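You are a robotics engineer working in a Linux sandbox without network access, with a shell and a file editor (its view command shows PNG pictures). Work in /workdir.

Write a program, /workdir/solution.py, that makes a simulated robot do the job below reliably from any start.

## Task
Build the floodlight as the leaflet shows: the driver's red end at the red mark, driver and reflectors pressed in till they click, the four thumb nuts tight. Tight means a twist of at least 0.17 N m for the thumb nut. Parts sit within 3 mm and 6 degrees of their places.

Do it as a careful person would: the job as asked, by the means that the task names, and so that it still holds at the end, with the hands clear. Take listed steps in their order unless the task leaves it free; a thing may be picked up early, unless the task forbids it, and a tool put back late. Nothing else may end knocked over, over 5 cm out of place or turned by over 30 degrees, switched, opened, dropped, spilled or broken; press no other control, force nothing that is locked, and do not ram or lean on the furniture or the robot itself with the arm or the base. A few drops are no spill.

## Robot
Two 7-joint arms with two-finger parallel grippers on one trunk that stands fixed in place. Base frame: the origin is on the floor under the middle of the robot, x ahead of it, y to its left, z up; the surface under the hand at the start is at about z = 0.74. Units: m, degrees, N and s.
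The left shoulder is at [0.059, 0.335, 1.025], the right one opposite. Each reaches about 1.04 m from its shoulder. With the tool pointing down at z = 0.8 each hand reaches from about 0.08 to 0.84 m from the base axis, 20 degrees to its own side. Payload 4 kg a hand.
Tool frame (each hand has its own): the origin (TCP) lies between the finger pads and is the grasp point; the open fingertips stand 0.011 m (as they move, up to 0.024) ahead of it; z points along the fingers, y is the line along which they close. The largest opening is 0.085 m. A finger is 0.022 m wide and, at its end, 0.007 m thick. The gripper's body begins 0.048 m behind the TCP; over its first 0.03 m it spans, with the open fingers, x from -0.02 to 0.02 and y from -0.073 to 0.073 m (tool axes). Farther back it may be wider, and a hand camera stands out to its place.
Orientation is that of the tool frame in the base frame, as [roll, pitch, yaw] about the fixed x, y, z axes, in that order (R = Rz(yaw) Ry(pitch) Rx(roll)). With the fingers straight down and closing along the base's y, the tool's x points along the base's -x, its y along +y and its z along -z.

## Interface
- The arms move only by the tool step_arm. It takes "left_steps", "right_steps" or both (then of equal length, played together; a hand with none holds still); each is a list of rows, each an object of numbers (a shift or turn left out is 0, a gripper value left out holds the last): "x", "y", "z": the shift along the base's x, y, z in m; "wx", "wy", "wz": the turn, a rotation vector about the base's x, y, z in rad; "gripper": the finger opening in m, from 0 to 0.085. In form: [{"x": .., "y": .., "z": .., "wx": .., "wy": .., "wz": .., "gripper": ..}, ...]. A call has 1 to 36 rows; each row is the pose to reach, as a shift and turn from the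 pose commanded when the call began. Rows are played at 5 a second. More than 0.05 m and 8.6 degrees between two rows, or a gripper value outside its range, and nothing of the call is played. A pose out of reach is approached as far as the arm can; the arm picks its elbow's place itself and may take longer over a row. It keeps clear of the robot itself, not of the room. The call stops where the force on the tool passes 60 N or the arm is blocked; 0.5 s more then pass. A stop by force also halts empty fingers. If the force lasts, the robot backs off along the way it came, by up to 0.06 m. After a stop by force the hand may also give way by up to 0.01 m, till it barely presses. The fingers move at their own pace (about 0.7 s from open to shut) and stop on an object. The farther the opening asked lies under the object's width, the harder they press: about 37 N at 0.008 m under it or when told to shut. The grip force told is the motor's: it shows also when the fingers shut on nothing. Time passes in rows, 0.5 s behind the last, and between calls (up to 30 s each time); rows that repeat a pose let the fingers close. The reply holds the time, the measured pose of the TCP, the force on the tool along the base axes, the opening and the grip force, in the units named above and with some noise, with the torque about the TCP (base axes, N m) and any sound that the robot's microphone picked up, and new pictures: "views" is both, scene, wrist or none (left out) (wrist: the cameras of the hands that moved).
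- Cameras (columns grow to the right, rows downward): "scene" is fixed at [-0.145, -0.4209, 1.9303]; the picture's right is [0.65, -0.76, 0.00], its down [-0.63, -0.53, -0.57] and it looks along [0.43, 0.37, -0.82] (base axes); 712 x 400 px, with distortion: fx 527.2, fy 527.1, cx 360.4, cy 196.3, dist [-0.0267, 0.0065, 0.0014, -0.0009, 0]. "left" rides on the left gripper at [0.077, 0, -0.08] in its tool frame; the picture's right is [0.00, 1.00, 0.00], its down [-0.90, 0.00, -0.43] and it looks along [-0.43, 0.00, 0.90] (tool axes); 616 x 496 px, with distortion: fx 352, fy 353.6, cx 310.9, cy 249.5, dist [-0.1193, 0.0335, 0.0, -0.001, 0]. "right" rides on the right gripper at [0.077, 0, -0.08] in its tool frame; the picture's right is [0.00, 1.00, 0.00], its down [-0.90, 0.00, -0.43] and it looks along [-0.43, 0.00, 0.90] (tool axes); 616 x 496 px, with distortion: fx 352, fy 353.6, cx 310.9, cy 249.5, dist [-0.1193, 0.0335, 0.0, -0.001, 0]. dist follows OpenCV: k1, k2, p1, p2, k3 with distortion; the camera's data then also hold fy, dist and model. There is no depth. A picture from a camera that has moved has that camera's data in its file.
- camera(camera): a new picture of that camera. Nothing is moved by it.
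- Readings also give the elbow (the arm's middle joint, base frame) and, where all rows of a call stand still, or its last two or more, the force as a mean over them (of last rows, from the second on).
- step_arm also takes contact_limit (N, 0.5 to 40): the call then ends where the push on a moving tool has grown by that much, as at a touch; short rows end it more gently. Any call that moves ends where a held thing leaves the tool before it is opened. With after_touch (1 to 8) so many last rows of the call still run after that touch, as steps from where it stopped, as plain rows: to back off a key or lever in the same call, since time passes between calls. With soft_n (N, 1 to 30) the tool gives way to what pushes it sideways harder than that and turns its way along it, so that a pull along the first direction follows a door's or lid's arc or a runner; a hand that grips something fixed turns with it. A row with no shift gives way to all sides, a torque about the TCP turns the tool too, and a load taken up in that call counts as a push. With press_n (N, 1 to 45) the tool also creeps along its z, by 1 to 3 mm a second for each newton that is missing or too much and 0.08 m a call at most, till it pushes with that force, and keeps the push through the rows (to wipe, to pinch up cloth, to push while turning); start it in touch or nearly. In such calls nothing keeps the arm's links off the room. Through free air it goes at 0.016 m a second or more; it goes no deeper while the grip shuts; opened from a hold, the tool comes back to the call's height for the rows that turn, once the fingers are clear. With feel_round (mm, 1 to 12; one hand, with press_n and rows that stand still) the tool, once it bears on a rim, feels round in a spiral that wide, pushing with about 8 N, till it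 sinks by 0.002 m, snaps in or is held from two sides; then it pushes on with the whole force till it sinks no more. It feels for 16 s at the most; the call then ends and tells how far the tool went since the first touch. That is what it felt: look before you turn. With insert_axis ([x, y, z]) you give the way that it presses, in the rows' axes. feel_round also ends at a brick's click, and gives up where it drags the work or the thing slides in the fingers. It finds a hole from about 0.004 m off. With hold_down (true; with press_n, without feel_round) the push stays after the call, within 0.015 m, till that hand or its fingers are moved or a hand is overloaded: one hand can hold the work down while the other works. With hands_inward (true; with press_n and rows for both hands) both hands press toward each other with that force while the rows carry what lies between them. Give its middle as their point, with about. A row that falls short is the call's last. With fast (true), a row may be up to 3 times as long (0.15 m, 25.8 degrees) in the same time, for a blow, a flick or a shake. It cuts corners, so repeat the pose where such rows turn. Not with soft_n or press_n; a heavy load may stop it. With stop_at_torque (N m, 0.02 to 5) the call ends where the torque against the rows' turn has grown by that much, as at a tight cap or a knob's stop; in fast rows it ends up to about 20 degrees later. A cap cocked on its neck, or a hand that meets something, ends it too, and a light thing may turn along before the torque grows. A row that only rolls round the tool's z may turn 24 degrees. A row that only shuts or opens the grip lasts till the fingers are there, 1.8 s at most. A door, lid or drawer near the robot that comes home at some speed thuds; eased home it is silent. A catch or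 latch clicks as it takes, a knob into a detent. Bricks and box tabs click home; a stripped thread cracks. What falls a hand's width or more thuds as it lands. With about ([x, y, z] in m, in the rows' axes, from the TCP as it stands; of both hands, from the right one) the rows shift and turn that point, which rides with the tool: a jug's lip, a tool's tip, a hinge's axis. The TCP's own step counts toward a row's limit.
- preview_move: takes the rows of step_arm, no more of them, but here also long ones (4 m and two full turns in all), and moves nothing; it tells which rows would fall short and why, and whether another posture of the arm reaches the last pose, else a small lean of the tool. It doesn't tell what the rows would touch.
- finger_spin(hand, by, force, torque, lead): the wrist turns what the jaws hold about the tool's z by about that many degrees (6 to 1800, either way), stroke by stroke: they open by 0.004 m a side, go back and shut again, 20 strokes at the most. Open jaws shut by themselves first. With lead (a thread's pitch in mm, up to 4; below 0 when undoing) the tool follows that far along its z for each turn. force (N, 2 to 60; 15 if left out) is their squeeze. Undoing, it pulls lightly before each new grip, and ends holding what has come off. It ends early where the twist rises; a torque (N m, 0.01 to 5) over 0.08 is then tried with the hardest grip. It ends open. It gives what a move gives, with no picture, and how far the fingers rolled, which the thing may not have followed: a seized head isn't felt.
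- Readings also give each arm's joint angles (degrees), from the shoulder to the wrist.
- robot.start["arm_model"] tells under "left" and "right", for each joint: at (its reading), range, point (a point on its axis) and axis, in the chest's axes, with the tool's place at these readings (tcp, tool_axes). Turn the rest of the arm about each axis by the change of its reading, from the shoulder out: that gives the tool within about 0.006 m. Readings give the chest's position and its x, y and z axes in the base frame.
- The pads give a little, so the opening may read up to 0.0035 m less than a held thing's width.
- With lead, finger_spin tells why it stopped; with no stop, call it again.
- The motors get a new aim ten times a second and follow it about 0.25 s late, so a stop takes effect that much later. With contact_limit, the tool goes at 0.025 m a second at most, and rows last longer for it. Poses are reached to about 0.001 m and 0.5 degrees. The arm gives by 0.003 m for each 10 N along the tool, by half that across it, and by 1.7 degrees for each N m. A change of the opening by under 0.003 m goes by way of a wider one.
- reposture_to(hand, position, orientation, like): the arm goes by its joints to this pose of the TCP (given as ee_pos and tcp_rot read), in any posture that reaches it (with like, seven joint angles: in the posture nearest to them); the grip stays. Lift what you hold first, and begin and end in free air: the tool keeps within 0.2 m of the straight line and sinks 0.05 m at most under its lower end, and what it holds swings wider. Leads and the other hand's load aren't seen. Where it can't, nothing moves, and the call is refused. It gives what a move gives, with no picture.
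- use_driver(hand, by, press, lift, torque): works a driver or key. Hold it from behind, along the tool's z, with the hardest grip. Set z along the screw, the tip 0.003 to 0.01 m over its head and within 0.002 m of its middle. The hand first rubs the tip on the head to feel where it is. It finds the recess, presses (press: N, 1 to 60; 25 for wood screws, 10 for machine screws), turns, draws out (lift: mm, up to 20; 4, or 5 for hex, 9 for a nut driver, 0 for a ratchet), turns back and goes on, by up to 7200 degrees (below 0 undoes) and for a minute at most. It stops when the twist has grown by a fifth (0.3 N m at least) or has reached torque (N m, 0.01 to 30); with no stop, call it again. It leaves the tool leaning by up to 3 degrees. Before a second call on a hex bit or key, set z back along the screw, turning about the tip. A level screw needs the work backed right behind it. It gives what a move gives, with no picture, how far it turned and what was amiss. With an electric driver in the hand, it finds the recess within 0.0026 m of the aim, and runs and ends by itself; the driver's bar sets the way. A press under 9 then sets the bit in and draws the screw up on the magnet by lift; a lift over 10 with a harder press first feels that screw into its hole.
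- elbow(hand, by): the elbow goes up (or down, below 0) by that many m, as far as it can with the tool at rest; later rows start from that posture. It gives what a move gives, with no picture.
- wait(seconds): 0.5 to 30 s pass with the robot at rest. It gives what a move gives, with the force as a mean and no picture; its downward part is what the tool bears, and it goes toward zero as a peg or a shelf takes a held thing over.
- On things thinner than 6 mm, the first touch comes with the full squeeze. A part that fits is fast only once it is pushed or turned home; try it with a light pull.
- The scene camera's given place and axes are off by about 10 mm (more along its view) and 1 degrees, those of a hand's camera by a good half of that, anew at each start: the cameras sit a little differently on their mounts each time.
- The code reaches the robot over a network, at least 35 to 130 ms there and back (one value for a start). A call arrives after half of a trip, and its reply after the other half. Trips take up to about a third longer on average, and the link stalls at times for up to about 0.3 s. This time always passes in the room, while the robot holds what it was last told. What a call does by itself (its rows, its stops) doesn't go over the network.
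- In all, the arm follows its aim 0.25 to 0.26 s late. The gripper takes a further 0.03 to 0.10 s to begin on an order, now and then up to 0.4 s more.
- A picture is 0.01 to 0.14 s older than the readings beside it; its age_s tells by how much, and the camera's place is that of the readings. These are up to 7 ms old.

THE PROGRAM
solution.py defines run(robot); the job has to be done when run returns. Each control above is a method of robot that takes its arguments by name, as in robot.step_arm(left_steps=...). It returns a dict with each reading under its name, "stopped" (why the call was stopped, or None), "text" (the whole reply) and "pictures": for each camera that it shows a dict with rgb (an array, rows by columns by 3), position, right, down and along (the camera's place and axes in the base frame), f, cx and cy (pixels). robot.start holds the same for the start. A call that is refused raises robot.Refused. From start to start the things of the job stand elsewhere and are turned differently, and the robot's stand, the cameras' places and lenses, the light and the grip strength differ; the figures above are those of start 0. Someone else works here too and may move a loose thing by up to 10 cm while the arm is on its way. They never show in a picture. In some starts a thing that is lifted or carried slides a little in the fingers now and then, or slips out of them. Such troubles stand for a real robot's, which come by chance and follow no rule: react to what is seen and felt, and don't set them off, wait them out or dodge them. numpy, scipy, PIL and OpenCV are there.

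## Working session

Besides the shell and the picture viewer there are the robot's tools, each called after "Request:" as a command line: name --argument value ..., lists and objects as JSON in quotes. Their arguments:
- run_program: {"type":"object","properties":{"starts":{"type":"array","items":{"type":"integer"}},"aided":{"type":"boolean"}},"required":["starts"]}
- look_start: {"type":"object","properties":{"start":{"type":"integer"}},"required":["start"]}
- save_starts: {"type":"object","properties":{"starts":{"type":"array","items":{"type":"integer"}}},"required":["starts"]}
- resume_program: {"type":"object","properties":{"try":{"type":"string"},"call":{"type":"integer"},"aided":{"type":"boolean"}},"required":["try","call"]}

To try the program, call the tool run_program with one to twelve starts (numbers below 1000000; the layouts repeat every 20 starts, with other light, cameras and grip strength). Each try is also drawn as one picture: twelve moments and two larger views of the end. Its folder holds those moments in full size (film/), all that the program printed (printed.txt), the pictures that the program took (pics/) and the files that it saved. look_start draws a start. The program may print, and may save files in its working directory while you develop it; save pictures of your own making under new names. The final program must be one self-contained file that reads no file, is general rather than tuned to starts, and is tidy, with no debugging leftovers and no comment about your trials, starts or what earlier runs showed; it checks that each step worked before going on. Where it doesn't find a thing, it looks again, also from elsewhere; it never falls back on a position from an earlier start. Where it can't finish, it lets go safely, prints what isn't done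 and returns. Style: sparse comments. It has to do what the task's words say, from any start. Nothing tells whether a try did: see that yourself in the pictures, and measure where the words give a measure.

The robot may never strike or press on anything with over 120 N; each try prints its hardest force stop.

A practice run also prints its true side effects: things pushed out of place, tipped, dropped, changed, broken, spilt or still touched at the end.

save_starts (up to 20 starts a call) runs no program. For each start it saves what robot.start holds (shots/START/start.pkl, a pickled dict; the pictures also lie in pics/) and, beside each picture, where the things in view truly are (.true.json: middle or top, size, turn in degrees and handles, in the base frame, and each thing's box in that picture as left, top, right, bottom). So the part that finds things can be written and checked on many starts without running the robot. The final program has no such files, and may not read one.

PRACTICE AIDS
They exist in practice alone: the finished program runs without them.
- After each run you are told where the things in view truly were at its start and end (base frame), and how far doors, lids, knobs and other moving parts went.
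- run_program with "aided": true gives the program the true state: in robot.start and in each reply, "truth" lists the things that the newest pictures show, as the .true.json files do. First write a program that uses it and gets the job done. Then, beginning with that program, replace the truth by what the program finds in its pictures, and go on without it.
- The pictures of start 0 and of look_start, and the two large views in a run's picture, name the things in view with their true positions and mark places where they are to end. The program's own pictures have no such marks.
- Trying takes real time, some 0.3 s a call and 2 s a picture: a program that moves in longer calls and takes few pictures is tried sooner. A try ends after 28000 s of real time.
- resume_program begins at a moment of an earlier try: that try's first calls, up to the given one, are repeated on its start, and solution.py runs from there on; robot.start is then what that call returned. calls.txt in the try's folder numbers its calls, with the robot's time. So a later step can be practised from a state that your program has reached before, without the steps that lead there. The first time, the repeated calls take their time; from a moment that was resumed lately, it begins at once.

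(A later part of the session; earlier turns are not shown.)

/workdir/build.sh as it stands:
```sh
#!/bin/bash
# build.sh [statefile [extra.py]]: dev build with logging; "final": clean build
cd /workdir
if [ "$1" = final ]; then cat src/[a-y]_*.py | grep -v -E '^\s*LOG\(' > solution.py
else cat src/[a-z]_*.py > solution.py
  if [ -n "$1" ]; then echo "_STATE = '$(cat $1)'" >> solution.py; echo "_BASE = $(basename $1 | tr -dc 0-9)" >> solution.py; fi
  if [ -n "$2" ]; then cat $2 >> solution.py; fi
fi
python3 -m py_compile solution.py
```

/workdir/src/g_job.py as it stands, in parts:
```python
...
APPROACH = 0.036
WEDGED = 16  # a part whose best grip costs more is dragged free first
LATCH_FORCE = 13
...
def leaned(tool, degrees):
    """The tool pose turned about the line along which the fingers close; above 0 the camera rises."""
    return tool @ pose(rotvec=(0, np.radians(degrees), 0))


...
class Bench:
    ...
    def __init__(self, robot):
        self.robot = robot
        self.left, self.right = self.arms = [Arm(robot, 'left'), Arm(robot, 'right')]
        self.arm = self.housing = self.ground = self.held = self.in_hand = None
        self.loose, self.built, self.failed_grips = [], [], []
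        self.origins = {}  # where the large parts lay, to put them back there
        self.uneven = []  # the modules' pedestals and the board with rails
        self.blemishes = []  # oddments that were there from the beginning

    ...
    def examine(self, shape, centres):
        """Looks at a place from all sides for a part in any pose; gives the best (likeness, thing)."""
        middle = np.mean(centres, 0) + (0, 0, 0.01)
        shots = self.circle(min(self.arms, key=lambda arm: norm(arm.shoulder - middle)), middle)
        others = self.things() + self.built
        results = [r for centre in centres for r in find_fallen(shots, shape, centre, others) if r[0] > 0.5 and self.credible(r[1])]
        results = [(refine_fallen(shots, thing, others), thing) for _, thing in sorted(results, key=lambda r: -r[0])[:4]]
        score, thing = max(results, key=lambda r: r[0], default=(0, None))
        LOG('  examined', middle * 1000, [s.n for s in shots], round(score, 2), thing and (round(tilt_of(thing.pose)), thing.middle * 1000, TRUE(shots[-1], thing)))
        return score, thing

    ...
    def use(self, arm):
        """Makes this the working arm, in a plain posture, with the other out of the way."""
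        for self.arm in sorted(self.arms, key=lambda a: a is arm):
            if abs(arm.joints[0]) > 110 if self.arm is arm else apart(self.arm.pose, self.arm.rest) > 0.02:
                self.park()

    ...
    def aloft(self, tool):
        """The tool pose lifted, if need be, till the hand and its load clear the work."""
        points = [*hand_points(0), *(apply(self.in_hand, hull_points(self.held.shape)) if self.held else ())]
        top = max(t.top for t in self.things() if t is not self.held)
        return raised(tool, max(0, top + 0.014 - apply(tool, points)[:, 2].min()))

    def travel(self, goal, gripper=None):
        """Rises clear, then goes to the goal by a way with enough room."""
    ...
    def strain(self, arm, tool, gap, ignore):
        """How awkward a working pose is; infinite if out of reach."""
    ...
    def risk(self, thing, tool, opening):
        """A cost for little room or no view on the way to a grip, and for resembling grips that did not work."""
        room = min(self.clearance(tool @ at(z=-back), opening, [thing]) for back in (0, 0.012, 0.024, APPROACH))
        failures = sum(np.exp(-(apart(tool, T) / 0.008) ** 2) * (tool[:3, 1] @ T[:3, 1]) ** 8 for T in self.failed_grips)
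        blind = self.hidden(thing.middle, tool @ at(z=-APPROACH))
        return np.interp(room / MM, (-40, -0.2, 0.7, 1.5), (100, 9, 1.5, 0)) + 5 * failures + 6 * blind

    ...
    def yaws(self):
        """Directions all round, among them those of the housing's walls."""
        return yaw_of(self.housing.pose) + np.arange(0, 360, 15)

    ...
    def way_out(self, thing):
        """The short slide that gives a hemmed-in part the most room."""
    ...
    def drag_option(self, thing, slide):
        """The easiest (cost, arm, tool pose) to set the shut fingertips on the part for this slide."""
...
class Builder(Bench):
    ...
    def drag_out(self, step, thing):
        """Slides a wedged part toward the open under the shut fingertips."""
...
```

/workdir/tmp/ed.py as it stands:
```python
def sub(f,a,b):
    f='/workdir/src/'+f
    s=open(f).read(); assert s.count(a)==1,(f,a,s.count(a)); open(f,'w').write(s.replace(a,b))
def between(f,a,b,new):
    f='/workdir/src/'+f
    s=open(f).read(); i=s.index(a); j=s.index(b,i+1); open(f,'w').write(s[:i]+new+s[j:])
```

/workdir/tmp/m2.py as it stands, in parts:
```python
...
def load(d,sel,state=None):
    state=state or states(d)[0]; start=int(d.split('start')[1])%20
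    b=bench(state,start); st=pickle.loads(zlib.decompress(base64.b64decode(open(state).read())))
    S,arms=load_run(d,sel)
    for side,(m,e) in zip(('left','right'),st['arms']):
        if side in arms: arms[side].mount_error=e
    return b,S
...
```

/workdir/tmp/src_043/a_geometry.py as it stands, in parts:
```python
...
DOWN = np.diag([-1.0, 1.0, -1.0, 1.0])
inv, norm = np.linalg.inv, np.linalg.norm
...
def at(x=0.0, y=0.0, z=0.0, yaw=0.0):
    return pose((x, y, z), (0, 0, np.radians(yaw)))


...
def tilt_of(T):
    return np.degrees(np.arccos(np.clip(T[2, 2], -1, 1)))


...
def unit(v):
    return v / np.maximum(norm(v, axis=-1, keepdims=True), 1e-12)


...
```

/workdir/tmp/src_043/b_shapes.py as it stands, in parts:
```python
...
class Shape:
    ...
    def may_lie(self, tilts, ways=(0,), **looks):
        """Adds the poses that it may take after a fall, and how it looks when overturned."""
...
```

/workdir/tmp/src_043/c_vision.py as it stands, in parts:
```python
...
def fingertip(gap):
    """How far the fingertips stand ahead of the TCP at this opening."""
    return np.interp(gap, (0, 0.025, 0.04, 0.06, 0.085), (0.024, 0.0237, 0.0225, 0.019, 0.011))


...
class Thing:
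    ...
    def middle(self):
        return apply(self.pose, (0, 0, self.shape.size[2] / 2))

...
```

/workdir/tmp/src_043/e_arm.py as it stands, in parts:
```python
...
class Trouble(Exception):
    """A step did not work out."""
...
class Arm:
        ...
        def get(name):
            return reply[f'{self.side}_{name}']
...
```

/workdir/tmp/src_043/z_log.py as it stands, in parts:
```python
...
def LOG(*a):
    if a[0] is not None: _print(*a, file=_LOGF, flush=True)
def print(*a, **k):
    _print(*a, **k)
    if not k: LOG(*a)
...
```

```bash
cd /workdir && sed -n 275,522p src/g_job.py
```

```text
    def use(self, arm):
        """Makes this the working arm, in a plain posture, with the other out of the way."""
        for self.arm in sorted(self.arms, key=lambda a: a is arm):
            if abs(arm.joints[0]) > 110 if self.arm is arm else apart(self.arm.pose, self.arm.rest) > 0.02:
                self.park()

    def park(self):
        with contextlib.suppress(FellShort):
            self.travel(self.arm.rest, OPEN)
        if abs(self.arm.joints[2]) > 40 or apart(self.arm.pose, self.arm.rest) > 0.02:
            self.arm.swing(self.arm.rest)

    def clearance(self, tool, gap, ignore=()):
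        points = apply(tool, hand_points(gap))
        if self.held:
            points = np.vstack([points, apply(tool @ self.in_hand, hull_points(self.held.shape))])
        nearest = [distance_to(t, points).min() for t in self.things() if t is not self.held and t not in ignore]
        return min(nearest + [self.ground.clearance(points)])

    def aloft(self, tool):
        """The tool pose lifted, if need be, till the hand and its load clear the work."""
        points = [*hand_points(0), *(apply(self.in_hand, hull_points(self.held.shape)) if self.held else ())]
        top = max(t.top for t in self.things() if t is not self.held)
        return raised(tool, max(0, top + 0.014 - apply(tool, points)[:, 2].min()))

    def travel(self, goal, gripper=None):
        """Rises clear, then goes to the goal by a way with enough room."""
        arm = self.arm
        if self.ground is None:
            return arm.move(goal, gripper)
        start, end = self.aloft(arm.pose), self.aloft(goal)
        first, last = (self.aloft(level(T) @ DOWN) if tilt_of(T @ DOWN) > 25 else T for T in (start, end))
        best = None
        for shift in (None, at(-0.08), at(-0.15, 0, 0.04), at(-0.1, 0, 0.12)):
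            detour = [] if shift is None else [shift @ T for T in (first, last) if arm.margin(shift @ T) > 0.03]
            poses = arm.path([start, first, *detour, last, end, goal], 0.03)
            room = min(min(self.clearance(T, arm.gap, self.things()), arm.margin(T) + 0.01)
                       for T in poses if T[2, 3] > min(start[2, 3], end[2, 3]) - MM)
            if best is None or room > best[0] + 0.003:
                best = room, poses
            if room > 0.015:
                break
        LOG('  tight way', round(best[0], 3)) if best[0] < 0.008 else None
        arm.follow(best[1], gripper)

    # ---- choosing

    def strain(self, arm, tool, gap, ignore):
        """How awkward a working pose is; infinite if out of reach."""
        margin = min(arm.margin(tool), arm.margin(raised(tool, 0.08)))
        if margin < 0.006:
            return np.inf
        room, wind = self.clearance(tool, gap, ignore), arm.wind(tool)
        return (2 * max(0, 1 - margin / 0.05) + max(0, abs(wind - 165) + tilt_of(tool @ DOWN) / 2 - 135) / 15
                + max(0, arm.bend(tool) - 100) / 4 + abs(wind - 120) / 400 + 3 * max(0, 1 - room / 0.012) ** 2)

    def risk(self, thing, tool, opening):
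        """A cost for little room or no view on the way to a grip, and for resembling grips that did not work."""
        room = min(self.clearance(tool @ at(z=-back), opening, [thing]) for back in (0, 0.012, 0.024, APPROACH))
        failures = sum(np.exp(-(apart(tool, T) / 0.008) ** 2) * (tool[:3, 1] @ T[:3, 1]) ** 8 for T in self.failed_grips)
        blind = self.hidden(thing.middle, tool @ at(z=-APPROACH))
        return np.interp(room / MM, (-40, -0.2, 0.7, 1.5), (100, 9, 1.5, 0)) + 5 * failures + 6 * blind

    def pick_option(self, arm, step, thing, hold):
        if thing.overturned:
            return np.inf, 0
        tools = {turn: thing.pose @ at(yaw=turn) @ hold for turn in np.arange(0, 360, 360 / (thing.shape.turns or 48))}
        return min((self.strain(arm, T, step.opening, [thing]) + self.risk(thing, T, step.opening), turn)
                   for turn, T in tools.items())

    def place_option(self, arm, step, seat, hold):
        return min((self.strain(arm, self.housing.pose @ seat @ at(yaw=way) @ hold, step.opening, self.things()), way)
                   for way in step.ways)

    def choose(self, step, seat, things, arms):
        """The easiest (cost, arm, thing, turn, hold) to pick one of the things and, if given, reach the seat."""
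        options = []
        for arm, hold in itertools.product(arms, step.holds):
            placing = 0 if seat is None else self.place_option(arm, step, seat, hold)[0]
            for thing in things:
                picking, turn = self.pick_option(arm, step, thing, hold)
                options.append((picking + placing, arm, thing, turn, hold))
        return min(options, key=lambda option: option[0])

    def assign(self, step, seat, things):
        """Gives (cost, arm, thing, seat) for the next pick; no seat if the thing is to be passed to the other hand."""
        cost, arm, thing, _, _ = self.choose(step, seat, things, self.arms)
        LOG(step.shape.name, arm.side, round(cost, 2), CALLS(self))
        if cost == np.inf or (cost > 4 and not step.shape.large):
            placing = min(self.place_option(a, step, seat, hold)[0] for a in self.arms for hold in step.holds)
            picking, helper, nearer, _, _ = self.choose(step, None, things, self.arms)
            if placing == np.inf:
                raise Trouble(f'the seat of the {step.shape.name} is out of reach')
            if picking + placing < cost - 4:
                LOG('  relay by', helper.side, round(picking, 2))
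                return picking, helper, nearer, None
        return cost, arm, thing, seat

    def yaws(self):
        """Directions all round, among them those of the housing's walls."""
        return yaw_of(self.housing.pose) + np.arange(0, 360, 15)

    def awkward_grip(self, step, thing, urgency):
        """The easiest (cost, arm, tool pose, opening, part pose) to grip a part that is overturned or hemmed in.

        urgency: how much more it counts against a grip that the part cannot be set down upright from it.
        """
        best = (np.inf,)
        grips = [(cost + urgency * best_lean(inv(tool) @ part)[1], tool, opening, part)
                 for cost, tool, opening, part in [*odd_grips(step, thing), *rough_grips(thing, self.yaws())]]
        for cost, tool, opening, part in sorted(grips, key=lambda grip: grip[0]):
            if cost > best[0]:
                break
            cost += self.risk(thing, tool, opening)
            if cost < best[0]:
                options = [(cost + self.strain(arm, tool, opening, [thing]), arm, tool, opening, part) for arm in self.arms]
                best = min(best, *options, key=lambda option: option[0])
        return best

    def way_out(self, thing):
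        """The short slide that gives a hemmed-in part the most room."""
        outline = np.vstack([thing.middle, apply(thing.pose, hull_points(thing.shape))]) * (1, 1, 0) + (0, 0, thing.foot)

        def room(points):
            return min(self.ground.clearance(points), *(distance_to(t, points).min() for t in self.things() if t is not thing))

        def free(shift, points):
            return all(room(points + u * shift) > min(room(points), thing.shape.radius) - MM for u in np.linspace(0.1, 1, 10))

        shifts = [apply(at(yaw=yaw), (length, 0, 0)) for length in (0.01, 0.016, 0.024, 0.035, 0.05) for yaw in self.yaws()]
        shifts = [shift for shift in shifts if free(shift, outline[:1] + (0, 0, 0.004))] or shifts[:24]
        return at(*max(shifts, key=lambda shift: min(room(outline + shift + (0, 0, 0.02)), 0.018) + 0.05 * norm(shift)))

    def drag_option(self, thing, slide):
        """The easiest (cost, arm, tool pose) to set the shut fingertips on the part for this slide."""
        options = []
        for yaw, lean, ahead in itertools.product(self.yaws(), (0, -15, 15), (0, 0.005)):
            spot = thing.middle[:2] + ahead * unit(slide[:2, 3])
            tool = leaned(at(*spot, thing.top, yaw) @ DOWN, lean) @ at(z=-fingertip(0))
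            cost = abs(lean) / 10 + 100 * ahead + self.risk(thing, tool, 0) + self.risk(thing, slide @ tool, 0)
            options += [(cost + self.strain(arm, tool, 0, [thing]), arm, tool) for arm in self.arms]
        return min(options, key=lambda option: option[0])


class Builder(Bench):
    """Works through the leaflet."""

    # ---- picking and setting down

    def fetch(self, step, seat, things):
        """Grips one of the things with a hand that can take it to the seat, laying it ready first if need be."""
        things = [t for t in things if beside(self.housing, t.middle) < 0] or things
        for tries in range(7):
            cost, arm, thing, bound_for = self.assign(step, seat, things)
            if cost < np.inf:
                self.use(arm)
                self.look_closely(step, thing, self.plan_grip(step, bound_for, thing))
                hold = self.plan_grip(step, bound_for, thing)
                cost = self.pick_option(arm, step, thing, hold)[0]
            hard = cost > 7 and not step.shape.large
            other_cost, *grip = self.awkward_grip(step, thing, min(tries, 3)) if hard else [np.inf]
            if hard and min(cost, other_cost) > WEDGED:
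                things = [self.drag_out(step, thing)]
            elif other_cost + 5 < cost:
                LOG('  turning', grip[0].side, round(other_cost, 2), 'lean', round(tilt_of(grip[1] @ DOWN)), best_lean(inv(grip[1]) @ grip[3]), 'waist', apply(inv(grip[1]) @ grip[3], step.waist) * 1000, 'open', round(grip[2], 3), 'room', round(self.clearance(grip[1], grip[2], [thing]), 4))
                things = [self.lay_ready(step, seat, thing, *grip)]
            elif cost < np.inf:
                self.grasp(step, thing, thing.pose @ hold, step.opening, step.hover)
                if bound_for is seat:
                    return
                self.set_aside(step, seat)
                things = [thing]
        raise Trouble(f'no hand can take the {step.shape.name} to its seat')

    def plan_grip(self, step, seat, thing):
        *_, turn, hold = self.choose(step, seat, [thing], [self.arm])
        thing.pose = thing.pose @ at(yaw=turn)
        LOG('  grasp cost', round(_[0], 2), 'wind', round(self.arm.wind(thing.pose @ hold)), 'room', round(self.clearance(thing.pose @ hold, step.opening, [thing]), 3))
        return hold

    def look_closely(self, step, thing, hold):
        """Measures the thing from above its grip and from beside that."""
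        over = raised(self.aloft(level(thing.pose) @ hold), 0.25 * thing.shape.radius)
        if self.clearance(over, step.opening, self.things()) < 0:
            over = raised(over, 0.04)
        self.travel(over, step.opening + 0.004)
        shots = [] if self.hidden(thing.middle, over) else [self.arm.shoot()]
        sides = (-0.06, 0), (0, 0.06), (0, -0.06), (0.04, 0)
        shots += self.shoot_from(thing.middle, (raised(over, 0.02) @ at(x, y) for x, y in sides))
        if len(shots) < 2:
            shots += self.circle(self.arm, thing.middle)
        others = [t for t in self.things() + self.built if t is not thing]
        guesses = [thing.pose] + [T for seen in find(shots[-1:], thing.shape, 1, others, thing.pose) for T in leanings(seen.pose, 12)]
        share, points = best_fit(shots, thing, guesses, (4, 4, 4, 8, 8, 4), (2, 1.5, 1, 1, 0.7), others)
        if thing.shape.large:
            share, points = polish(shots, thing, others)
        LOG('  seen', round(share, 2), points, thing.pose[:3, 3] * 1000, round(yaw_of(thing.pose), 1), 'tilt', round(tilt_of(thing.pose), 1), TRUE(shots[-1], thing))
        if share < 0.5 or points < 30:
            raise Trouble(f'the {thing.shape.name} is no longer where it was')
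        if tilt_of(thing.pose) < 0.06 / thing.shape.radius:
            thing.pose = level(thing.pose)

    def grasp(self, step, thing, goal, opening, hover, exact=True):
        arm, before = self.arm, goal @ at(z=-hover)
        self.travel(self.aloft(goal @ at(z=-APPROACH)), opening)
        if arm.play(arm.path([goal @ at(z=-APPROACH), before], 0.008), contact_limit=7):
            self.failed_grips.append(goal)
            raise Trouble(f'the hand met something over the {thing.shape.name}')
        arm.settle(before, 0.6 * MM)
        seen = Thing(thing.shape, None)
        share, _ = best_fit([arm.shoot()], seen, [thing.pose], (2, 2, 2, 2, 2, 1), (2, 1.5, 1, 0.7))
        LOG('  before', round(share, 2), twist(inv(thing.pose) @ seen.pose) * 1000)
        if share < 0.35 or apart(seen.pose, thing.pose) > 0.0035:
            raise Trouble(f'the {thing.shape.name} is no longer between the fingers')
        self.failed_grips.append(goal)
        if arm.feel(goal, 5, 2 * MM):
            if norm(arm.pose[:3, 3] - goal[:3, 3]) > 0.003:
                raise Trouble(f'the fingers met something beside the {thing.shape.name}')
            goal = arm.pose @ at(z=-MM - fingertip(step.width) + fingertip(opening))
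        arm.settle(goal, 0.4 * MM)
        if thing.shape.large:
            self.origins.setdefault(thing.shape, thing.pose)
        self.held, self.in_hand, arm.clicked = thing, inv(arm.pose) @ thing.pose, False
        arm.grip(step.width - 0.012 if exact else 0)
        LOG('  gap', arm.gap, arm.squeeze, arm.force)
        if not (-0.005 < arm.gap - step.width < 0.003 if exact else arm.holding):
            self.held = None
            raise Trouble(f'the fingers did not close on the {thing.shape.name}')
        self.failed_grips.pop()

    def lay_ready(self, step, seat, thing, arm, tool, opening, where):
        """Takes a part into the open; a quarter turn is a grip leaning one way, let go leaning the other."""
        thing.pose = where
        self.use(arm)
        self.grasp(step, thing, tool, opening, APPROACH, exact=False)
        self.set_aside(step, seat)
        return self.find_again(step, thing, TABLE + 0.003)

    def drag_out(self, step, thing):
        """Slides a wedged part toward the open under the shut fingertips."""
        slide = self.way_out(thing)
        cost, arm, tool = self.drag_option(thing, slide)
        LOG('  drag', arm.side, round(cost, 1), slide[:2, 3] * 1000, 'lean', round(tilt_of(tool @ DOWN)))
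        if cost == np.inf:
            raise Trouble(f'the {step.shape.name} is out of reach')
        self.use(arm)
        self.travel(self.aloft(tool @ at(z=-APPROACH)), 0)
```

```bash
cd /workdir && cat src/f_bench.py; cat tmp/ed.py; ls -d runs/*043* 2>/dev/null | head; ls | head -30
```

```text
# ---------------------------------------------------------------- the bench

def hand_points(gap):
    """Points on the outside of the hand, in the tool frame."""
    g, tip = gap / MM / 2, fingertip(gap) / MM
    profile = (-3, 0), (0, 0), (3.5, 0), (7, 0), (13, 9), (14.5, 16), (16, 24), (20, 38)
    half = [(x, g + y, tip - z) for x in (-11, -5.5, 0, 5.5, 11) for y, z in profile]
    half += [(x, g + y, tip - z) for x in (-11, 11) for y in (0, 7) for z in (3, 6, 9)]
    half += [(x, y, z) for x in (-20, 20) for y, z in ((70, tip - 62), (15, -48), (45, -48), (15, -65), (50, -65))]
    half += [(102, 15, -85), (80, 15, -72), (80, 45, -140), (-60, 20, -80), (-55, 20, -120), (-40, 15, -180),
             (-40, 25, -250), (40, 25, -250)]
    return np.array([(x, s * y, z) for x, y, z in half for s in (-1, 1)]) * MM


def patch_areas(mask):
    labels, _ = ndimage.label(mask)
    return np.bincount(labels.ravel())[labels] * mask


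class Ground:
    """A map of the bench: its boards, its free places, and what stands there besides the job's things."""

    CORNER, CELL, SIZE, STOREY = np.array([0.1, -0.9]), 0.004, (225, 450), 0.02
    CELLS = np.dstack([*(np.indices(SIZE) * CELL + CORNER[:, None, None]), np.full(SIZE, TABLE)])

    def __init__(self, shots, large_things):
        self.boards = find_boards(shots, large_things)
        self.to_board = np.min([beside(board, self.CELLS) for board in self.boards] + [np.ones(self.SIZE)], 0)
        green = patch_areas(ndimage.binary_opening(self.seen(shots, 'green', 0), iterations=2)) > 400
        corners = cv2.convexHull(np.int32(np.argwhere(green.T)))
        self.top = cv2.fillConvexPoly(np.zeros(self.SIZE, np.uint8), corners, 1) > 0
        known = np.any([beside(t, self.CELLS) < 0.015 + 0.025 * (t.shape.name == HOUSING.name) for t in large_things], 0)
        unknown = self.top & ~green & ~known & (self.to_board > 0.008)
        strange = ndimage.binary_opening(unknown, np.ones((13, 13)))
        # A wide strange thing is the leaflet, which leans back from its front edge.
        # The others count as 0.1 m high, and a label may stand out from their upper half.
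        wide = ndimage.binary_propagation(self.distances(strange) < -0.11, mask=strange)
        heights = np.where(wide, np.minimum(2.2 * self.CELL * np.cumsum(strange, 0), 0.28), 0.1) * strange
        eaves = ndimage.binary_opening(~self.seen(shots, 'ground', 0.075), iterations=2) & (self.distances(strange & ~wide) < 0.06)
        self.to_strange = np.array([self.distances((heights > z) | eaves & (0.05 < z < 0.09)) for z in np.arange(16) * self.STOREY])
        cluttered = patch_areas(ndimage.binary_opening(unknown, iterations=2)) > 220
        self.room = np.minimum(self.distances(cluttered | ~self.top) - 0.035, abs(self.to_board + 0.002) - 0.002)
        self.oddments = []

    def distances(self, mask):
        """How far each cell is from the mask; below 0 inside it."""
        spread = ndimage.distance_transform_edt
        return (spread(~mask) - spread(mask)) * self.CELL if mask.any() else np.ones(self.SIZE)

    def plans(self, shots, height):
        return (shot.plan(self.CORNER, self.CELL, self.SIZE, TABLE + height) for shot in shots)

    def seen(self, shots, colour, height):
        """The cells at this height through which some shot shows the colour."""
        return np.any([valid & coloured(plan, colour) for plan, valid in self.plans(shots, height)], 0)

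    def under(self, points):
        return tuple(np.clip(((points[..., :2] - self.CORNER) / self.CELL).round().astype(int), 0, np.array(self.SIZE) - 1).T)

    def note_oddments(self, shots, things):
        """Notes the small patches that are neither bench, board nor one of the things."""
        votes = np.zeros(self.SIZE)
        for plan, valid in self.plans(shots, 0.016):
            bare = coloured(plan, 'green') | coloured(plan, 'wood') & ~coloured(plan, 'tawny') & (self.to_board < 0.015)
            votes += valid * np.where(bare, -3, 2)
        covered = [distance_to(t, self.CELLS) < 0.007 for t in things]
        odd = (votes > 0) & ~np.any([c if t.shape is SEAL else ndimage.binary_fill_holes(c) for t, c in zip(things, covered)], 0)
        odd &= ndimage.binary_erosion(self.top, iterations=2) & (self.to_strange[0] > 0.015)
        labels, count = ndimage.label(ndimage.binary_opening(odd, np.ones((2, 2))))
        self.oddments = [self.CELLS[patch].mean(0) + (0, 0, 0.003) for patch in (labels == k + 1 for k in range(count))
                         if 5 < patch.sum() < 300]

    def free_spots(self, radius, things):
        spots = self.CELLS[::4, ::4][self.room[::4, ::4] > radius + 0.012]
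        gaps = [beside(t, spots) for t in things] + [norm(spots - odd, axis=1) for odd in self.oddments]
        return spots[np.min(gaps, 0) > radius + 0.025]

    def off_strange(self, points):
        storeys = np.clip((points[:, 2] - TABLE) // self.STOREY, 0, len(self.to_strange) - 1).astype(int)
        return self.to_strange[(storeys, *self.under(points))].min() - 0.008

    def clearance(self, points):
        over = 3 * (points[:, 2] - TABLE - BOARD.size[2])
        rims = [np.maximum(abs(beside(board, points) + 0.002) - 0.002, over).min() for board in self.boards]
        return min(rims + [self.off_strange(points)])


def distance_to(thing, points):
    """How far the points are from the thing, taken as solid down to the table."""
    local, shape = apply(inv(thing.pose), points), thing.shape
    if thing.overturned:
        return (abs(local - shape.size * (0, 0, 0.5)) - shape.size / 2).max(-1)
    if not shape.turns:
        return np.maximum(norm(local[..., :2], axis=-1) - shape.radius, local[..., 2] - shape.size[2])
    boxes, local = np.vstack([shape.boxes, shape.bulk]), local[..., None, :]
    return np.maximum((boxes[:, 0] - local)[..., :2].max(-1), (local - boxes[:, 1]).max(-1)).min(-1)


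def beside(thing, points):
    """How far the points are from the thing's outline, seen from above."""
    return (abs(apply(inv(level(thing.pose)), points)[..., :2]) - thing.shape.size[:2] / 2).max(-1)


def joined(whole, part, seat):
    """The whole's shape with the part built in at its seat."""
    edges = part.edges.copy()
    edges[:, :3], edges[:, 3:6] = apply(seat, edges[:, :3]), edges[:, 3:6] @ seat[:3, :3].T
    shape = copy.copy(whole)
    covered = blocked(np.array([0, 0, 10.0]), apply(inv(seat), whole.edges[:, :3]), part.boxes + np.outer((-1, 1), (MM, MM, 0)))
    shape.edges = np.vstack([whole.edges[~covered], edges])
    shape.boxes = np.vstack([whole.boxes, part.boxes + seat[:3, 3]])
    shape.bulk = np.vstack([whole.bulk, part.bulk + seat[:3, 3]])
    if part is COVER:
        shape.paint = [(colour, apply(seat, points)) for colour, points in part.paint]
    return shape


def sub(f,a,b):
    f='/workdir/src/'+f
    s=open(f).read(); assert s.count(a)==1,(f,a,s.count(a)); open(f,'w').write(s.replace(a,b))
def between(f,a,b,new):
    f='/workdir/src/'+f
    s=open(f).read(); i=s.index(a); j=s.index(b,i+1); open(f,'w').write(s[:i]+new+s[j:])
runs/043_start15
runs/043_start17
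runs/043_start3
runs/043_start5
runs/043_start8
__pycache__
build.sh
pics
runs
shots
solution.py
src
start0
tmp
```

```bash
cd /workdir && grep -hE '^  (drag|turning)' runs/04[0-3]_start*/printed.txt | cut -c1-90 | awk '{print $1,$3}' | tr '\n' ';' | cut -c1-2500; echo; grep -nE 'examined|drag|Looking|turning' runs/043_start15/printed.txt | cut -c1-200 | head -30; grep -n "may_lie" src/*.py; python3 - <<'E'
import json,glob
f=glob.glob('/workdir/shots/15/pics/*scene*.true.json')
print(f)
for t in json.load(open(f[0])) if isinstance(json.load(open(f[0])),list) else json.load(open(f[0])).get('things',[]):
    print({k:v for k,v in t.items() if k in('name','middle','top','size')})
E
```

```text
src/b_shapes.py:73:    def may_lie(self, tilts, ways=(0,), **looks):
src/b_shapes.py:160:DRIVER.may_lie(
src/b_shapes.py:166:DRIVER.may_lie((20, 160), (0, 90, 180, 270))
src/b_shapes.py:167:DRIVER.may_lie((90, 270))
src/b_shapes.py:168:MODULE.may_lie(
src/b_shapes.py:174:MODULE.may_lie((45, 65, 90, 115, 135, 180), (0, 90))
src/b_shapes.py:175:CUP.may_lie(
src/b_shapes.py:179:NUT.may_lie(
['/workdir/shots/15/pics/000_scene.true.json']
{'name': 'floodlight housing', 'size': [0.206, 0.168, 0.064]}
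{'name': 'led module', 'size': [0.04, 0.04, 0.011]}
{'name': 'led module', 'size': [0.04, 0.04, 0.011]}
{'name': 'led module', 'size': [0.04, 0.04, 0.011]}
{'name': 'seal frame', 'size': [0.19, 0.14, 0.005]}
{'name': 'glazed cover', 'size': [0.19, 0.14, 0.041]}
{'name': 'led driver', 'size': [0.096, 0.026, 0.024]}
{'name': 'reflector cup', 'size': [0.042, 0.042, 0.019]}
{'name': 'reflector cup', 'size': [0.042, 0.042, 0.019]}
{'name': 'reflector cup', 'size': [0.042, 0.042, 0.019]}
{'name': 'thumb nut', 'size': [0.025, 0.025, 0.016]}
{'name': 'thumb nut', 'size': [0.025, 0.025, 0.016]}
{'name': 'thumb nut', 'size': [0.025, 0.025, 0.016]}
{'name': 'thumb nut', 'size': [0.025, 0.025, 0.016]}
{'name': 'address label', 'size': [0.076, 0.114, 0.0]}
{'name': 'label feeder', 'size': [0.12, 0.118, 0.075]}
```

```bash
cd /workdir && cat src/z_log.py | head -40; ls runs/043_start15 | grep -v -E 'png|jpg|npz|pkl' | head; sed -n 66,90p src/b_shapes.py; sed -n 152,186p src/b_shapes.py
```

```text
import pickle as _pk
_N = [0]
_shoot = Arm.shoot
def _logged_shoot(self, tag='s'):
    o = self.robot.camera(camera=self.side)
    d = dict(o['pictures'][self.side]); d['truth'] = o.get('truth'); d['read'] = {self.side + '_finger_gap': self.gap}
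    d['side'] = self.side; d['mount'] = self.mount; d['err'] = self.mount_error
    _N[0] += 1
    e = dict(d); e['rgb'] = cv2.imencode('.png', d['rgb'])[1]
    _pk.dump(e, open(f'v{_N[0]:03d}_{self.side}.pkl', 'wb'))
    s = Shot(d, self); s.n = _N[0]; s.truth = d['truth']
    return s
Arm.shoot = _logged_shoot
np.set_printoptions(suppress=True, linewidth=170, precision=1)
_LOGF = open('log.txt', 'w')
_print = print
def LOG(*a):
    if a[0] is not None: _print(*a, file=_LOGF, flush=True)
def print(*a, **k):
    _print(*a, **k)
    if not k: LOG(*a)
def EXTRA(reply):
    if not reply: return ''
    return [l for l in reply['text'].split('\n') if not l.startswith(('t:', 'left_', 'right_', 'chest')) and 'joints allow' not in l]
_NAMES = {'housing': 'floodlight housing', 'LED module': 'led module', 'seal frame': 'seal frame', 'cover': 'glazed cover', 'driver': 'led driver', 'reflector': 'reflector cup', 'thumb nut': 'thumb nut'}
def TRUE(shot, thing):
    T = [t for t in shot.truth or [] if t['name'] == _NAMES[thing.shape.name]]
    if not T: return ''
    t = min(T, key=lambda t: norm(t['centre'][:2] - thing.pose[:2, 3]))
    return 'true err', (apply(thing.pose, (0, 0, t['size'][2] / 2)) - t['centre']) * 1000, t['yaw'], t['tilt'], t['foot_top_z']
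class _Counted:
    def __init__(s, r): s._r = r; s.start = r.start; s.Refused = r.Refused; s.n = 0; s.f = open('calls_full.txt', 'w')
    def __getattr__(s, k):
        def call(**kw):
            o = getattr(s._r, k)(**kw); s.n += 1
            if k == 'camera' and 'heard' in o['text']: LOG('  !! camera', s.n, EXTRA(o))
            if k != 'camera':
                h = kw.get('hand') or ('left' if 'left_steps' in kw else 'right')
calls.txt
calls_full.txt
film
log.txt
pics
printed.txt
solution.py
state122.txt
state155.txt
state189.txt
        self.name, self.size, self.turns, self.lies = name, np.array(size) * MM, turns, lies * MM
        self.paint = [(colour, rows[:, :3]) for colour, rows in paint]
        self.edges = np.vstack(edges)
        self.boxes, self.bulk = (np.array(b, float).reshape(-1, 2, 3) * MM for b in (boxes, bulk))
        self.radius = norm(self.size[:2]) / 2 if turns else self.size[0] / 2
        self.large, self.fallen, self.rests = self.radius > 0.06, self, [at()]

    def may_lie(self, tilts, ways=(0,), **looks):
        """Adds the poses that it may take after a fall, and how it looks when overturned."""
        if looks:
            self.fallen = Shape(self.name, self.size / MM, **looks)
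        for tilt, way in itertools.product(tilts, ways):
            T = pose(rotvec=(0, np.radians(tilt), 0)) @ at(z=-self.size[2] / 2, yaw=way)
            self.rests.append(at(z=-apply(T, self.fallen.edges[:, :3])[:, 2].min()) @ T)


def hull_points(shape):
    if not shape.turns:
        return shape.fallen.edges[shape.fallen.edges[:, 9] == 0, :3][::3]
    return np.array(list(itertools.product((-0.5, 0, 0.5), (-0.5, 0, 0.5), (0, 1)))) * shape.size


CORNERS = ((1, 1), (-1, -1), (-1, 1), (1, -1))
STUDS = [(86 * i, 61 * j) for i, j in CORNERS]
PADS = [(x, -22) for x in (-50, 0, 50)]
     *[ring(x, y, 6, 3.7, DARK, 14) for x, y in STUDS], slab(rect(0, 0, 40, 46, 14), 9)],
    frame_boxes(6), [('yellow', rect(0, 0, 6, 172, 122, step=8))], 2, 16,
    [box(0, 0, 180, 10, 0, 32), *[box(42 * s, 0, 7, 130, 0, 28) for s in (-1, 1)], box(0, 0, 46, 14, 0, 41)])
BOARD = Shape(
    'board', (330, 220, 10), [slab(rect(0, 0, 10, 330, 220, RED, 8), 10)],
    [box(0, 108 * s, 330, 4, 0, 10) for s in (-1, 1)] + [box(163 * s, 0, 4, 220, 0, 10) for s in (-1, 1)],
    [('wood', rect(0, 0, 6, 310, 200, step=16)), ('green', rect(0, 0, 0, 350, 240, step=16))], 2)

DRIVER.may_lie(
    (90, 180, 270), (90,), boxes=[box(0, 0, 96, 26, 0, 23.4)],
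    edges=[cage(96, 26, 23.4), rect(-9, 0, 24, 66, 19.8, BLUE),
           *[line((32, 13 * i, 11.7 + 11.7 * j), (32, 13 * j, 11.7 - 11.7 * i)) for i, j in CORNERS]],
    paint=[(colour, np.vstack([line((a, y, z), (b, y, z)) for y, z in ((13, 12), (-13, 12), (5, 0), (-5, 0))]))
           for colour, a, b in (('red', 33, 47), ('grey', -45, 29))])
DRIVER.may_lie((20, 160), (0, 90, 180, 270))
DRIVER.may_lie((90, 270))
MODULE.may_lie(
    (22, 162), (0, 45, 90, 135), boxes=[box(0, 0, 40, 40, 0, 8)],
    edges=[cage(40, 40, 8), ring(0, 0, 11, 8.25, YELLOW),
           *[ring(14.5 * s, 14.5 * s, z, 2.7, count=12) for s in (-1, 1) for z in (0, 8)]],
    paint=[('tawny', np.vstack([ring(0, 0, 0, 5), rect(0, 0, 4, 40, 40, step=8)])),
           ('tawny', np.vstack([ring(0, 0, 0, 9.5), ring(0, 0, 8, 15)]))])
MODULE.may_lie((45, 65, 90, 115, 135, 180), (0, 90))
CUP.may_lie(
    (25, 45, 62, 80, 100, 130, 155, 180), boxes=round_boxes(24, 0.3, 7) + round_boxes(31, 7, 13) + round_boxes(38, 13, 18.7),
    edges=[ring(0, 0, 19, 20.5, count=48), ring(0, 0, 15, 21), ring(0, 0, 0, 13.3, count=32), ring(0, 0, 0.3, 10.7)],
    paint=[('grey', np.vstack([ring(0, 0, 19, 16), ring(0, 0, 8, 17), ring(0, 0, 15, 21)]))])
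NUT.may_lie(
    (25, 90, 155, 180), boxes=round_boxes(13.5, 0.2, 4.5) + round_boxes(22.5, 4.7, 15.7),
    edges=[ring(0, 0, 15.3, 12), ring(0, 0, 4.5, 12.1), ring(0, 0, 4.4, 7.5), ring(0, 0, 0, 7.5), ring(0, 0, 0, 3.4, count=12),
           ring(0, 0, 16, 5, count=12), rod((0, 0, 4.5), (0, 0, 15), 12.3, step=1), rod((0, 0, 0), (0, 0, 4.5), 7.5)],
    paint=[('tawny', np.vstack([ring(0, 0, 0, 5.5), ring(0, 0, 2.2, 7.5)])),
           ('dark', np.vstack([ring(0, 0, z, r) for z, r in ((4.6, 10), (8, 12), (12, 12), (16, 9))]))])
```

```bash
cd /workdir && grep -hE '^  (drag|turning)' runs/03[89]_start*/log.txt runs/04[0-3]_start*/log.txt | awk '{print $1,$3}' | tr '\n' ';' | cut -c1-2500; echo; grep -nE 'examined|drag|Looking|turning|doubtful|stock' runs/043_start15/log.txt | cut -c1-260 | tail -22; cat > tmp/q1.py <<'E'
import json
d=json.load(open('/workdir/shots/15/pics/000_scene.true.json'))
d=d if isinstance(d,list) else d['things']
for t in d:
    if 'label' in t['name'] or 'hous' in t['name']: print(t)
E
python3 tmp/q1.py
```

```text
turning 11.13;turning 2.33;drag 3.4;drag 2.4;drag 2.0;drag 3.9;drag 2.3;turning 1.69;turning 8.51;turning 6.91;turning 5.75;turning 1.08;turning 10.07;turning 6.94;turning 5.7;turning 1.09;turning 2.94;turning 2.45;turning 10.86;turning 4.12;turning 3.27;turning 2.69;drag 1.5;turning 2.88;drag 3.5;turning 2.22;turning 2.22;turning 2.22;turning 2.21;turning 2.22;turning 2.21;turning 2.21;turning 2.22;turning 2.21;turning 2.22;turning 2.21;turning 2.21;turning 2.22;turning 2.21;turning 1.06;turning 2.15;turning 6.12;turning 1.27;turning 15.81;drag 0.0;turning 4.86;turning 2.44;turning 2.22;turning 2.22;turning 2.22;turning 2.22;turning 2.22;turning 1.35;turning 8.22;turning 5.81;turning 2.37;drag 146.5;turning 16.0;turning 4.94;drag 0.6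;drag 0.5;drag 0.6;drag 0.6;drag 0.6;drag 0.6;drag 0.6;turning 4.1;turning 3.61;turning 0.76;drag 21.5;drag 16.5;drag 23.1;drag 20.9;drag 19.7;

18:stock [('hou', 505, 49, 743), ('sea', 384, 323, 761), ('cov', 547, 337, 762), ('dri', 583, -179, 737), ('LED', 486, -279, 747), ('LED', 491, -136, 746), ('LED', 489, -207, 747), ('ref', 418, -363, 732), ('ref', 446, -432, 732), ('ref', 704, -217, 733), ('th
80:stock [('hou', 506, 49, 740), ('sea', 385, 323, 757), ('cov', 548, 337, 758), ('dri', 588, -179, 747), ('LED', 496, -137, 755), ('LED', 495, -209, 755), ('LED', 493, -281, 755), ('ref', 453, -432, 741), ('ref', 710, -215, 741), ('ref', 423, -363, 741), ('th
239:stock [('hou', 505, 48, 741), ('sea', 385, 323, 758), ('cov', 548, 337, 759), ('ref', 709, -215, 741), ('ref', 577, -539, 762), ('thu', 386, -239, 746), ('thu', 348, -178, 747), ('thu', 398, -136, 747), ('thu', 356, -415, 741)] 2
240:  doubtful [array([ 577.1, -539.3,  762.3])] oddments [[0.3, -0.19], [0.52, -0.83], [0.56, -0.82], [0.56, -0.57], [0.59, -0.63], [0.78, -0.16], [0.76, -0.84], [0.8, -0.67], [0.92, 0.65], [0.97, -0.21], [0.98, 0.4]]
241:  examined [ 577.1 -539.4  772.1] [85] 0.91 (76, array([ 569.8, -545.6,  784.2]), '')
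243:  drag right 146.5 [-38.2  32.3] lean 15
255:stock [('hou', 505, 48, 740), ('sea', 385, 323, 758), ('cov', 548, 337, 758), ('ref', 710, -215, 740), ('ref', 583, 15, 734), ('thu', 347, -179, 746), ('thu', 386, -239, 746), ('thu', 398, -137, 747), ('thu', 356, -416, 739)] 2
256:  doubtful [array([582.9,  15.3, 734.3])] oddments [[0.3, -0.19], [0.29, -0.11], [0.3, 0.3], [0.3, 0.25], [0.51, -0.83], [0.56, -0.83], [0.62, -0.61], [0.78, -0.83], [0.82, -0.72], [0.87, -0.88], [0.98, -0.89]]
257:  examined [582.9  15.2 750. ] [98, 99, 100, 101, 102] 0.82 (97, array([597.3,  11. , 770.2]), '')
258:  examined [ 294. -106.  753.] [103, 104, 105, 106, 107] 0 None
259:  examined [302. 250. 753.] [108, 109, 110, 111, 112] 0.58 (84, array([313.7, 229.7, 759.7]), '')
260:  examined [505.2  47.6 775.7] [113, 114, 115, 116, 117] 0.95 (61, array([580.1,  16.8, 774.4]), '')
262:  turning left 16.0 lean 35 (np.float64(55.05904661488033), 2) waist [-1.3 -0.6 18.6] open 0.043 room 0.0004
266:  examined [ 563.9 -147.9  753. ] [119, 120, 121, 122, 123] 1.22 (0, array([ 580.7, -139.6,  755.8]), '')
{'name': 'floodlight housing', 'centre': [0.507, 0.035, 0.772], 'size': [0.206, 0.168, 0.064], 'yaw': -175.0, 'tilt': 0, 'foot_top_z': [0.74, 0.803], 'box': [300, 173, 415, 234]}
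{'name': 'address label', 'centre': [0.595, -0.495, 0.815], 'size': [0.076, 0.114, 0.0], 'yaw': -90.0, 'tilt': 0, 'foot_top_z': [0.814, 0.816], 'box': [388, 120, 430, 129]}
{'name': 'label feeder', 'centre': [0.621, -0.495, 0.777], 'size': [0.12, 0.118, 0.075], 'yaw': -90.0, 'tilt': 0, 'foot_top_z': [0.74, 0.815], 'box': [377, 119, 425, 152]}
```

```bash
cd /workdir/tmp && cat > e60.py <<'E'
from ed import *
f='g_job.py'
sub(f,"WEDGED = 16  # a part whose best grip costs more is dragged free first",
      "WEDGED, HOPELESS = 16, 40  # costs of a part's best grip: it is dragged free first, or it is left alone")
sub(f,"        self.loose, self.built, self.failed_grips = [], [], []\n",
      "        self.loose, self.built, self.failed_grips, self.dragged_from = [], [], [], []\n")
sub(f,"""        others = self.things() + self.built
        results = [r for centre""","""        if len(shots) < 2:
            return 0, None
        others = self.things() + self.built
        results = [r for centre""")
between(f,"    def drag_option(self, thing, slide):","class Builder",'''    def drag_option(self, thing):
        """The easiest (arm, tool pose, slide) to drag the part; none if there is no room or a drag did not shift it."""
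        if any(norm(thing.middle - place) < 0.005 for place in self.dragged_from):
            return None
        slide, options = self.way_out(thing), []
        for yaw, lean, ahead in itertools.product(self.yaws(), (0, -15, 15), (0, 0.005)):
            spot = thing.middle[:2] + ahead * unit(slide[:2, 3])
            tool = leaned(at(*spot, thing.top, yaw) @ DOWN, lean) @ at(z=-fingertip(0))
            cost = abs(lean) / 10 + 100 * ahead + self.risk(thing, tool, 0) + self.risk(thing, slide @ tool, 0)
            options += [(cost + self.strain(arm, tool, 0, [thing]), arm, tool) for arm in self.arms]
        cost, arm, tool = min(options, key=lambda option: option[0])
        LOG('  drag', arm.side, round(cost, 1), slide[:2, 3] * 1000, 'lean', round(tilt_of(tool @ DOWN)))
        return (arm, tool, slide) if cost < 9 else None


''')
sub(f,"""            if hard and min(cost, other_cost) > WEDGED:
                things = [self.drag_out(step, thing)]
            elif other_cost""","""            drag = hard and min(cost, other_cost) > WEDGED and self.drag_option(thing)
            if drag:
                things = [self.drag_out(step, thing, *drag)]
            elif hard and min(cost, other_cost) > HOPELESS:
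                raise Trouble(f'there is no room for the fingers round the {step.shape.name}')
            elif other_cost""")
between(f,"    def drag_out(self, step, thing):","        self.use(arm)\n        self.travel(self.aloft(tool @ at(z=-APPROACH)), 0)",'''    def drag_out(self, step, thing, arm, tool, slide):
        """Slides a wedged part toward the open under the shut fingertips."""
        self.dragged_from.append(thing.middle)
''')
sub('b_shapes.py',"DRIVER.may_lie((90, 270))\n","DRIVER.may_lie((40, 140), (0, 180))\nDRIVER.may_lie((90, 270))\n")
E
python3 e60.py && cd .. && ./build.sh && cat tmp/t15.py; grep -nE 'examined|drag|Looking|turning' runs/043_start17/log.txt | cut -c1-200 | head -12
```

```text
from t13 import *
dev.TRUE=lambda *a:""
for k,shape,first,c in eval(sys.argv[1]):
    d='042_start'+k; st=[s for s in STEPS if s.shape is shape][0]
    b,S=load(d,range(first,first+5),states(d)[-1]); b.loose=[o for o in b.loose if not (o.shape is shape and (shape is DRIVER or norm(o.middle[:2]-c[:2])<.07))]
    b.circle=lambda *a:S
    t0=time.time(); s,t=b.examine(shape,[np.array(c)])
    print(k,first,round(s,2),t and (round(tilt_of(t.pose)),t.middle*1000),round(time.time()-t0),flush=True)
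    if not t: continue
    b.loose.append(t)
    for u in (0,4):
        aw=b.awkward_grip(st,t,u)
        print('   awk',u,round(aw[0],1),*((aw[1].side,'lean',round(tilt_of(aw[2]@DOWN)),np.round(best_lean(inv(aw[2])@aw[4])),'open',round(aw[3]*1000),'room',round(b.clearance(aw[2],aw[3],[t])*1000,1),'waist',apply(inv(aw[2])@aw[4],st.waist)*1000) if len(aw)>1 else ()),flush=True)
    if aw[0]>12:
        sl=b.way_out(t); print('   drag',b.drag_option(t,sl)[0],b.housing.pose[:3,:3].T@sl[:3,3]*1000)
114:  examined [590. 218. 753.] [39, 40, 41, 42, 43] 0 None
115:  examined [250. 514. 753.] [44, 45, 46, 47, 48] 0 None
116:  examined [481.6 247.6 767.3] [49, 50, 51, 52, 53] 0.54 (160, array([544.7, 230.9, 777.2]), '')
117:  examined [250. 594. 753.] [54, 55, 56, 57, 58] 0 None
118:  examined [250. 652. 753.] [59, 60, 61, 62, 63] 0 None
119:  examined [ 650. -818.  753.] [64, 65] 0 None
120:  examined [364.3 518.  767.6] [66, 67, 68, 69, 70] 0 None
121:  examined [568.3 498.4 767.5] [71, 72, 73, 74, 75] 0 None
122:  examined [478.1 329.5 749.4] [76, 77, 78, 79, 80] 0.51 (163, array([513.9, 336.3, 758. ]), '')
124:  examined [250. 326. 753.] [81, 82, 83, 84] 0 None
125:  examined [284.5 495.5 753. ] [85, 86, 87, 88, 89] 0 None
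144:  examined [547.7 224.4 750. ] [102, 103, 104, 105, 106] 0 None
```

```bash
cd /workdir/tmp && cat t13.py | head -40; sed -i "s/d='042_start'+k/d=k/; s/sl=b.way_out(t); print('   drag'.*/print('   drag',b.drag_option(t))/" t15.py && timeout 400 python3 t15.py "[('043_start17',DRIVER,49,np.array([.5447,.2309,.755])),('043_start17',DRIVER,102,np.array([.5477,.2244,.755]))]"; grep -n -i "driver" ../runs/043_start17/printed.txt | head -3
```

```text
from m2 import *
dev.LOG=lambda *a:None
def cases(d):
    L=open(f'/workdir/runs/{d}/log.txt').read().split('DROP')[-1]
    for m in re.finditer(r'examined \[([^]]*)\] \[([^]]*)\] ([0-9.]+)',L):
        if m[2]: yield np.array(m[1].split(),float)*MM, eval(m[2]+','), float(m[3])
T={'5':(NUT,(.515,.168,.808)),'3':(MODULE,(.394,.2,.777)),'13':(CUP,(.521,.099,.778)),'15':(CUP,(.583,.01,.777))}
if __name__=='__main__':
  for k in sys.argv[1:]:
    shape,p=T[k]; d='042_start'+k; n=0
    for mid,sel,old in cases(d):
        b,S=load(d,sel,states(d)[-1]); grid=apart(at(*mid[:2],b.housing.pose[2,3]),b.housing.pose)<.004
        if not (grid or norm(mid[:2]-p[:2])<.04): continue
        c=mid-(0,0,.01)
        cs=apply(at(*c,yaw_of(b.housing.pose)),list(itertools.product((-0.055,0,0.055),(-0.03,0.03),[0]))) if grid else [c]
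        t0=time.time(); R=sorted([r for c in cs for r in find_fallen(S,shape,c,b.things()+b.built)],key=lambda r:-r[0])
        f=lambda R:[(round(float(s),2),round(tilt_of(t.pose)),round(norm(t.middle-p)*1000)) for s,t in R[:2]]
        print(k,sel[0],'grid' if grid else 'odd',old,'true',f([r for r in R if norm(r[1].middle-p)<.012]),'false',f([r for r in R if norm(r[1].middle-p)>=.012]),round(time.time()-t0),flush=True)
        n+=1
        if n>2: break
043_start17 49 0.61 (161, array([541.04, 220.14, 783.4 ])) 49
   awk 0 3.3 left lean 15 [56.  2.] open 34 room 7.4 waist [ 8.   -0.   19.62]
   awk 4 11.3 left lean 15 [56.  2.] open 34 room 7.4 waist [ 8.   -0.   19.62]
043_start17 102 0.55 (160, array([536.08, 224.25, 792.02])) 43
   awk 0 2.9 left lean 16 [55.  2.] open 34 room 9.9 waist [ 4.    0.   19.62]
   awk 4 10.9 left lean 16 [55.  2.] open 34 room 9.9 waist [ 4.    0.   19.62]
1:GOT driver after 0 call 70
5:Not done: driver, LED module, LED module, LED module, reflector, reflector, reflector, seal frame, cover, thumb nut, thumb nut, thumb nut, thumb nut.
```

```bash
cd /workdir/tmp && python3 - <<'E'
from ed import *
sub('b_shapes.py',"DRIVER.may_lie((40, 140), (0, 180))\n","")
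E
cd .. && ./build.sh && cd tmp && grep -nE 'examined|drag' ../runs/043_start3/log.txt | tail -4 | cut -c1-160; grep -nE 'examined|drag' ../runs/043_start8/log.txt | grep -B1 drag | head -4 | cut -c1-160; python3 -m pyflakes ../solution.py 2>&1 | head
```

```text
251:  drag right 0.6 [-21.   45.4] lean 0
252:  examined [434.2 158.6 768.3] [151, 152, 153, 154, 155] 1.2 (172, array([444.5, 136.3, 766. ]), '')
254:  drag right 0.6 [-21.   45.4] lean 0
255:  examined [434.  158.7 768.6] [156, 157, 158, 159, 160] 1.2 (172, array([444.7, 136.4, 766. ]), '')
237:  examined [202. 106. 753.] [114, 115, 116, 117, 118] 0 None
239:  drag left 21.5 [ 2.5 -9.7] lean 0
240:  examined [388.6 121.  750. ] [119, 120, 121, 122, 123] 0.82 (178, array([388.8, 123. , 748. ]), '')
242:  drag left 16.5 [7.1 7. ] lean 0
python3.13: No module named pyflakes
```

```bash
cd /workdir/tmp && timeout 300 python3 t15.py "[('043_start3',MODULE,156,np.array([.434,.1587,.7586])),('043_start8',NUT,119,np.array([.3886,.121,.74]))]" 2>&1 | cut -c1-300; cd .. && ./build.sh final && grep -nE 'LOG|TRUE|CALLS' solution.py; wc -l solution.py; cp solution.py tmp/solution_044.py; rm -rf tmp/src_044; cp -r src tmp/src_044
```

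```text
043_start3 156 1.19 (172, array([444.7 , 136.38, 765.98])) 27
   awk 0 12.5 left lean 15 [-7.  6.] open 48 room 1.1 waist [ 8. -0. 22.]
   awk 4 31.9 left lean 40 [42.  4.] open 48 room -0.5 waist [ 8.   0.  20.5]
   drag (<dev.Arm object at 0x7f2db3004550>, array([[-0.94,  0.34,  0.  ,  0.44],
       [ 0.34,  0.94,  0.  ,  0.14],
       [ 0.  ,  0.  , -1.  ,  0.8 ],
       [ 0.  ,  0.  ,  0.  ,  1.  ]]), array([[ 1.  ,  0.  ,  0.  , -0.02],
       [ 0.  ,  1.  ,  0.  ,  0.05],
       [ 0.  ,  0.  ,  1.  ,  0.  ],
       [ 0.  ,  0.  ,  0.  ,  1.  ]]))
043_start8 119 0.83 (177, array([388.79, 123.48, 747.91])) 7
   awk 0 30.8 left lean 0 [3. 6.] open 29 room -3.7 waist [ 7.91  0.05 22.39]
   awk 4 47.5 left lean 40 [48.  2.] open 33 room -7.6 waist [ 4.  -0.  23.2]
   drag None
1839 solution.py
```

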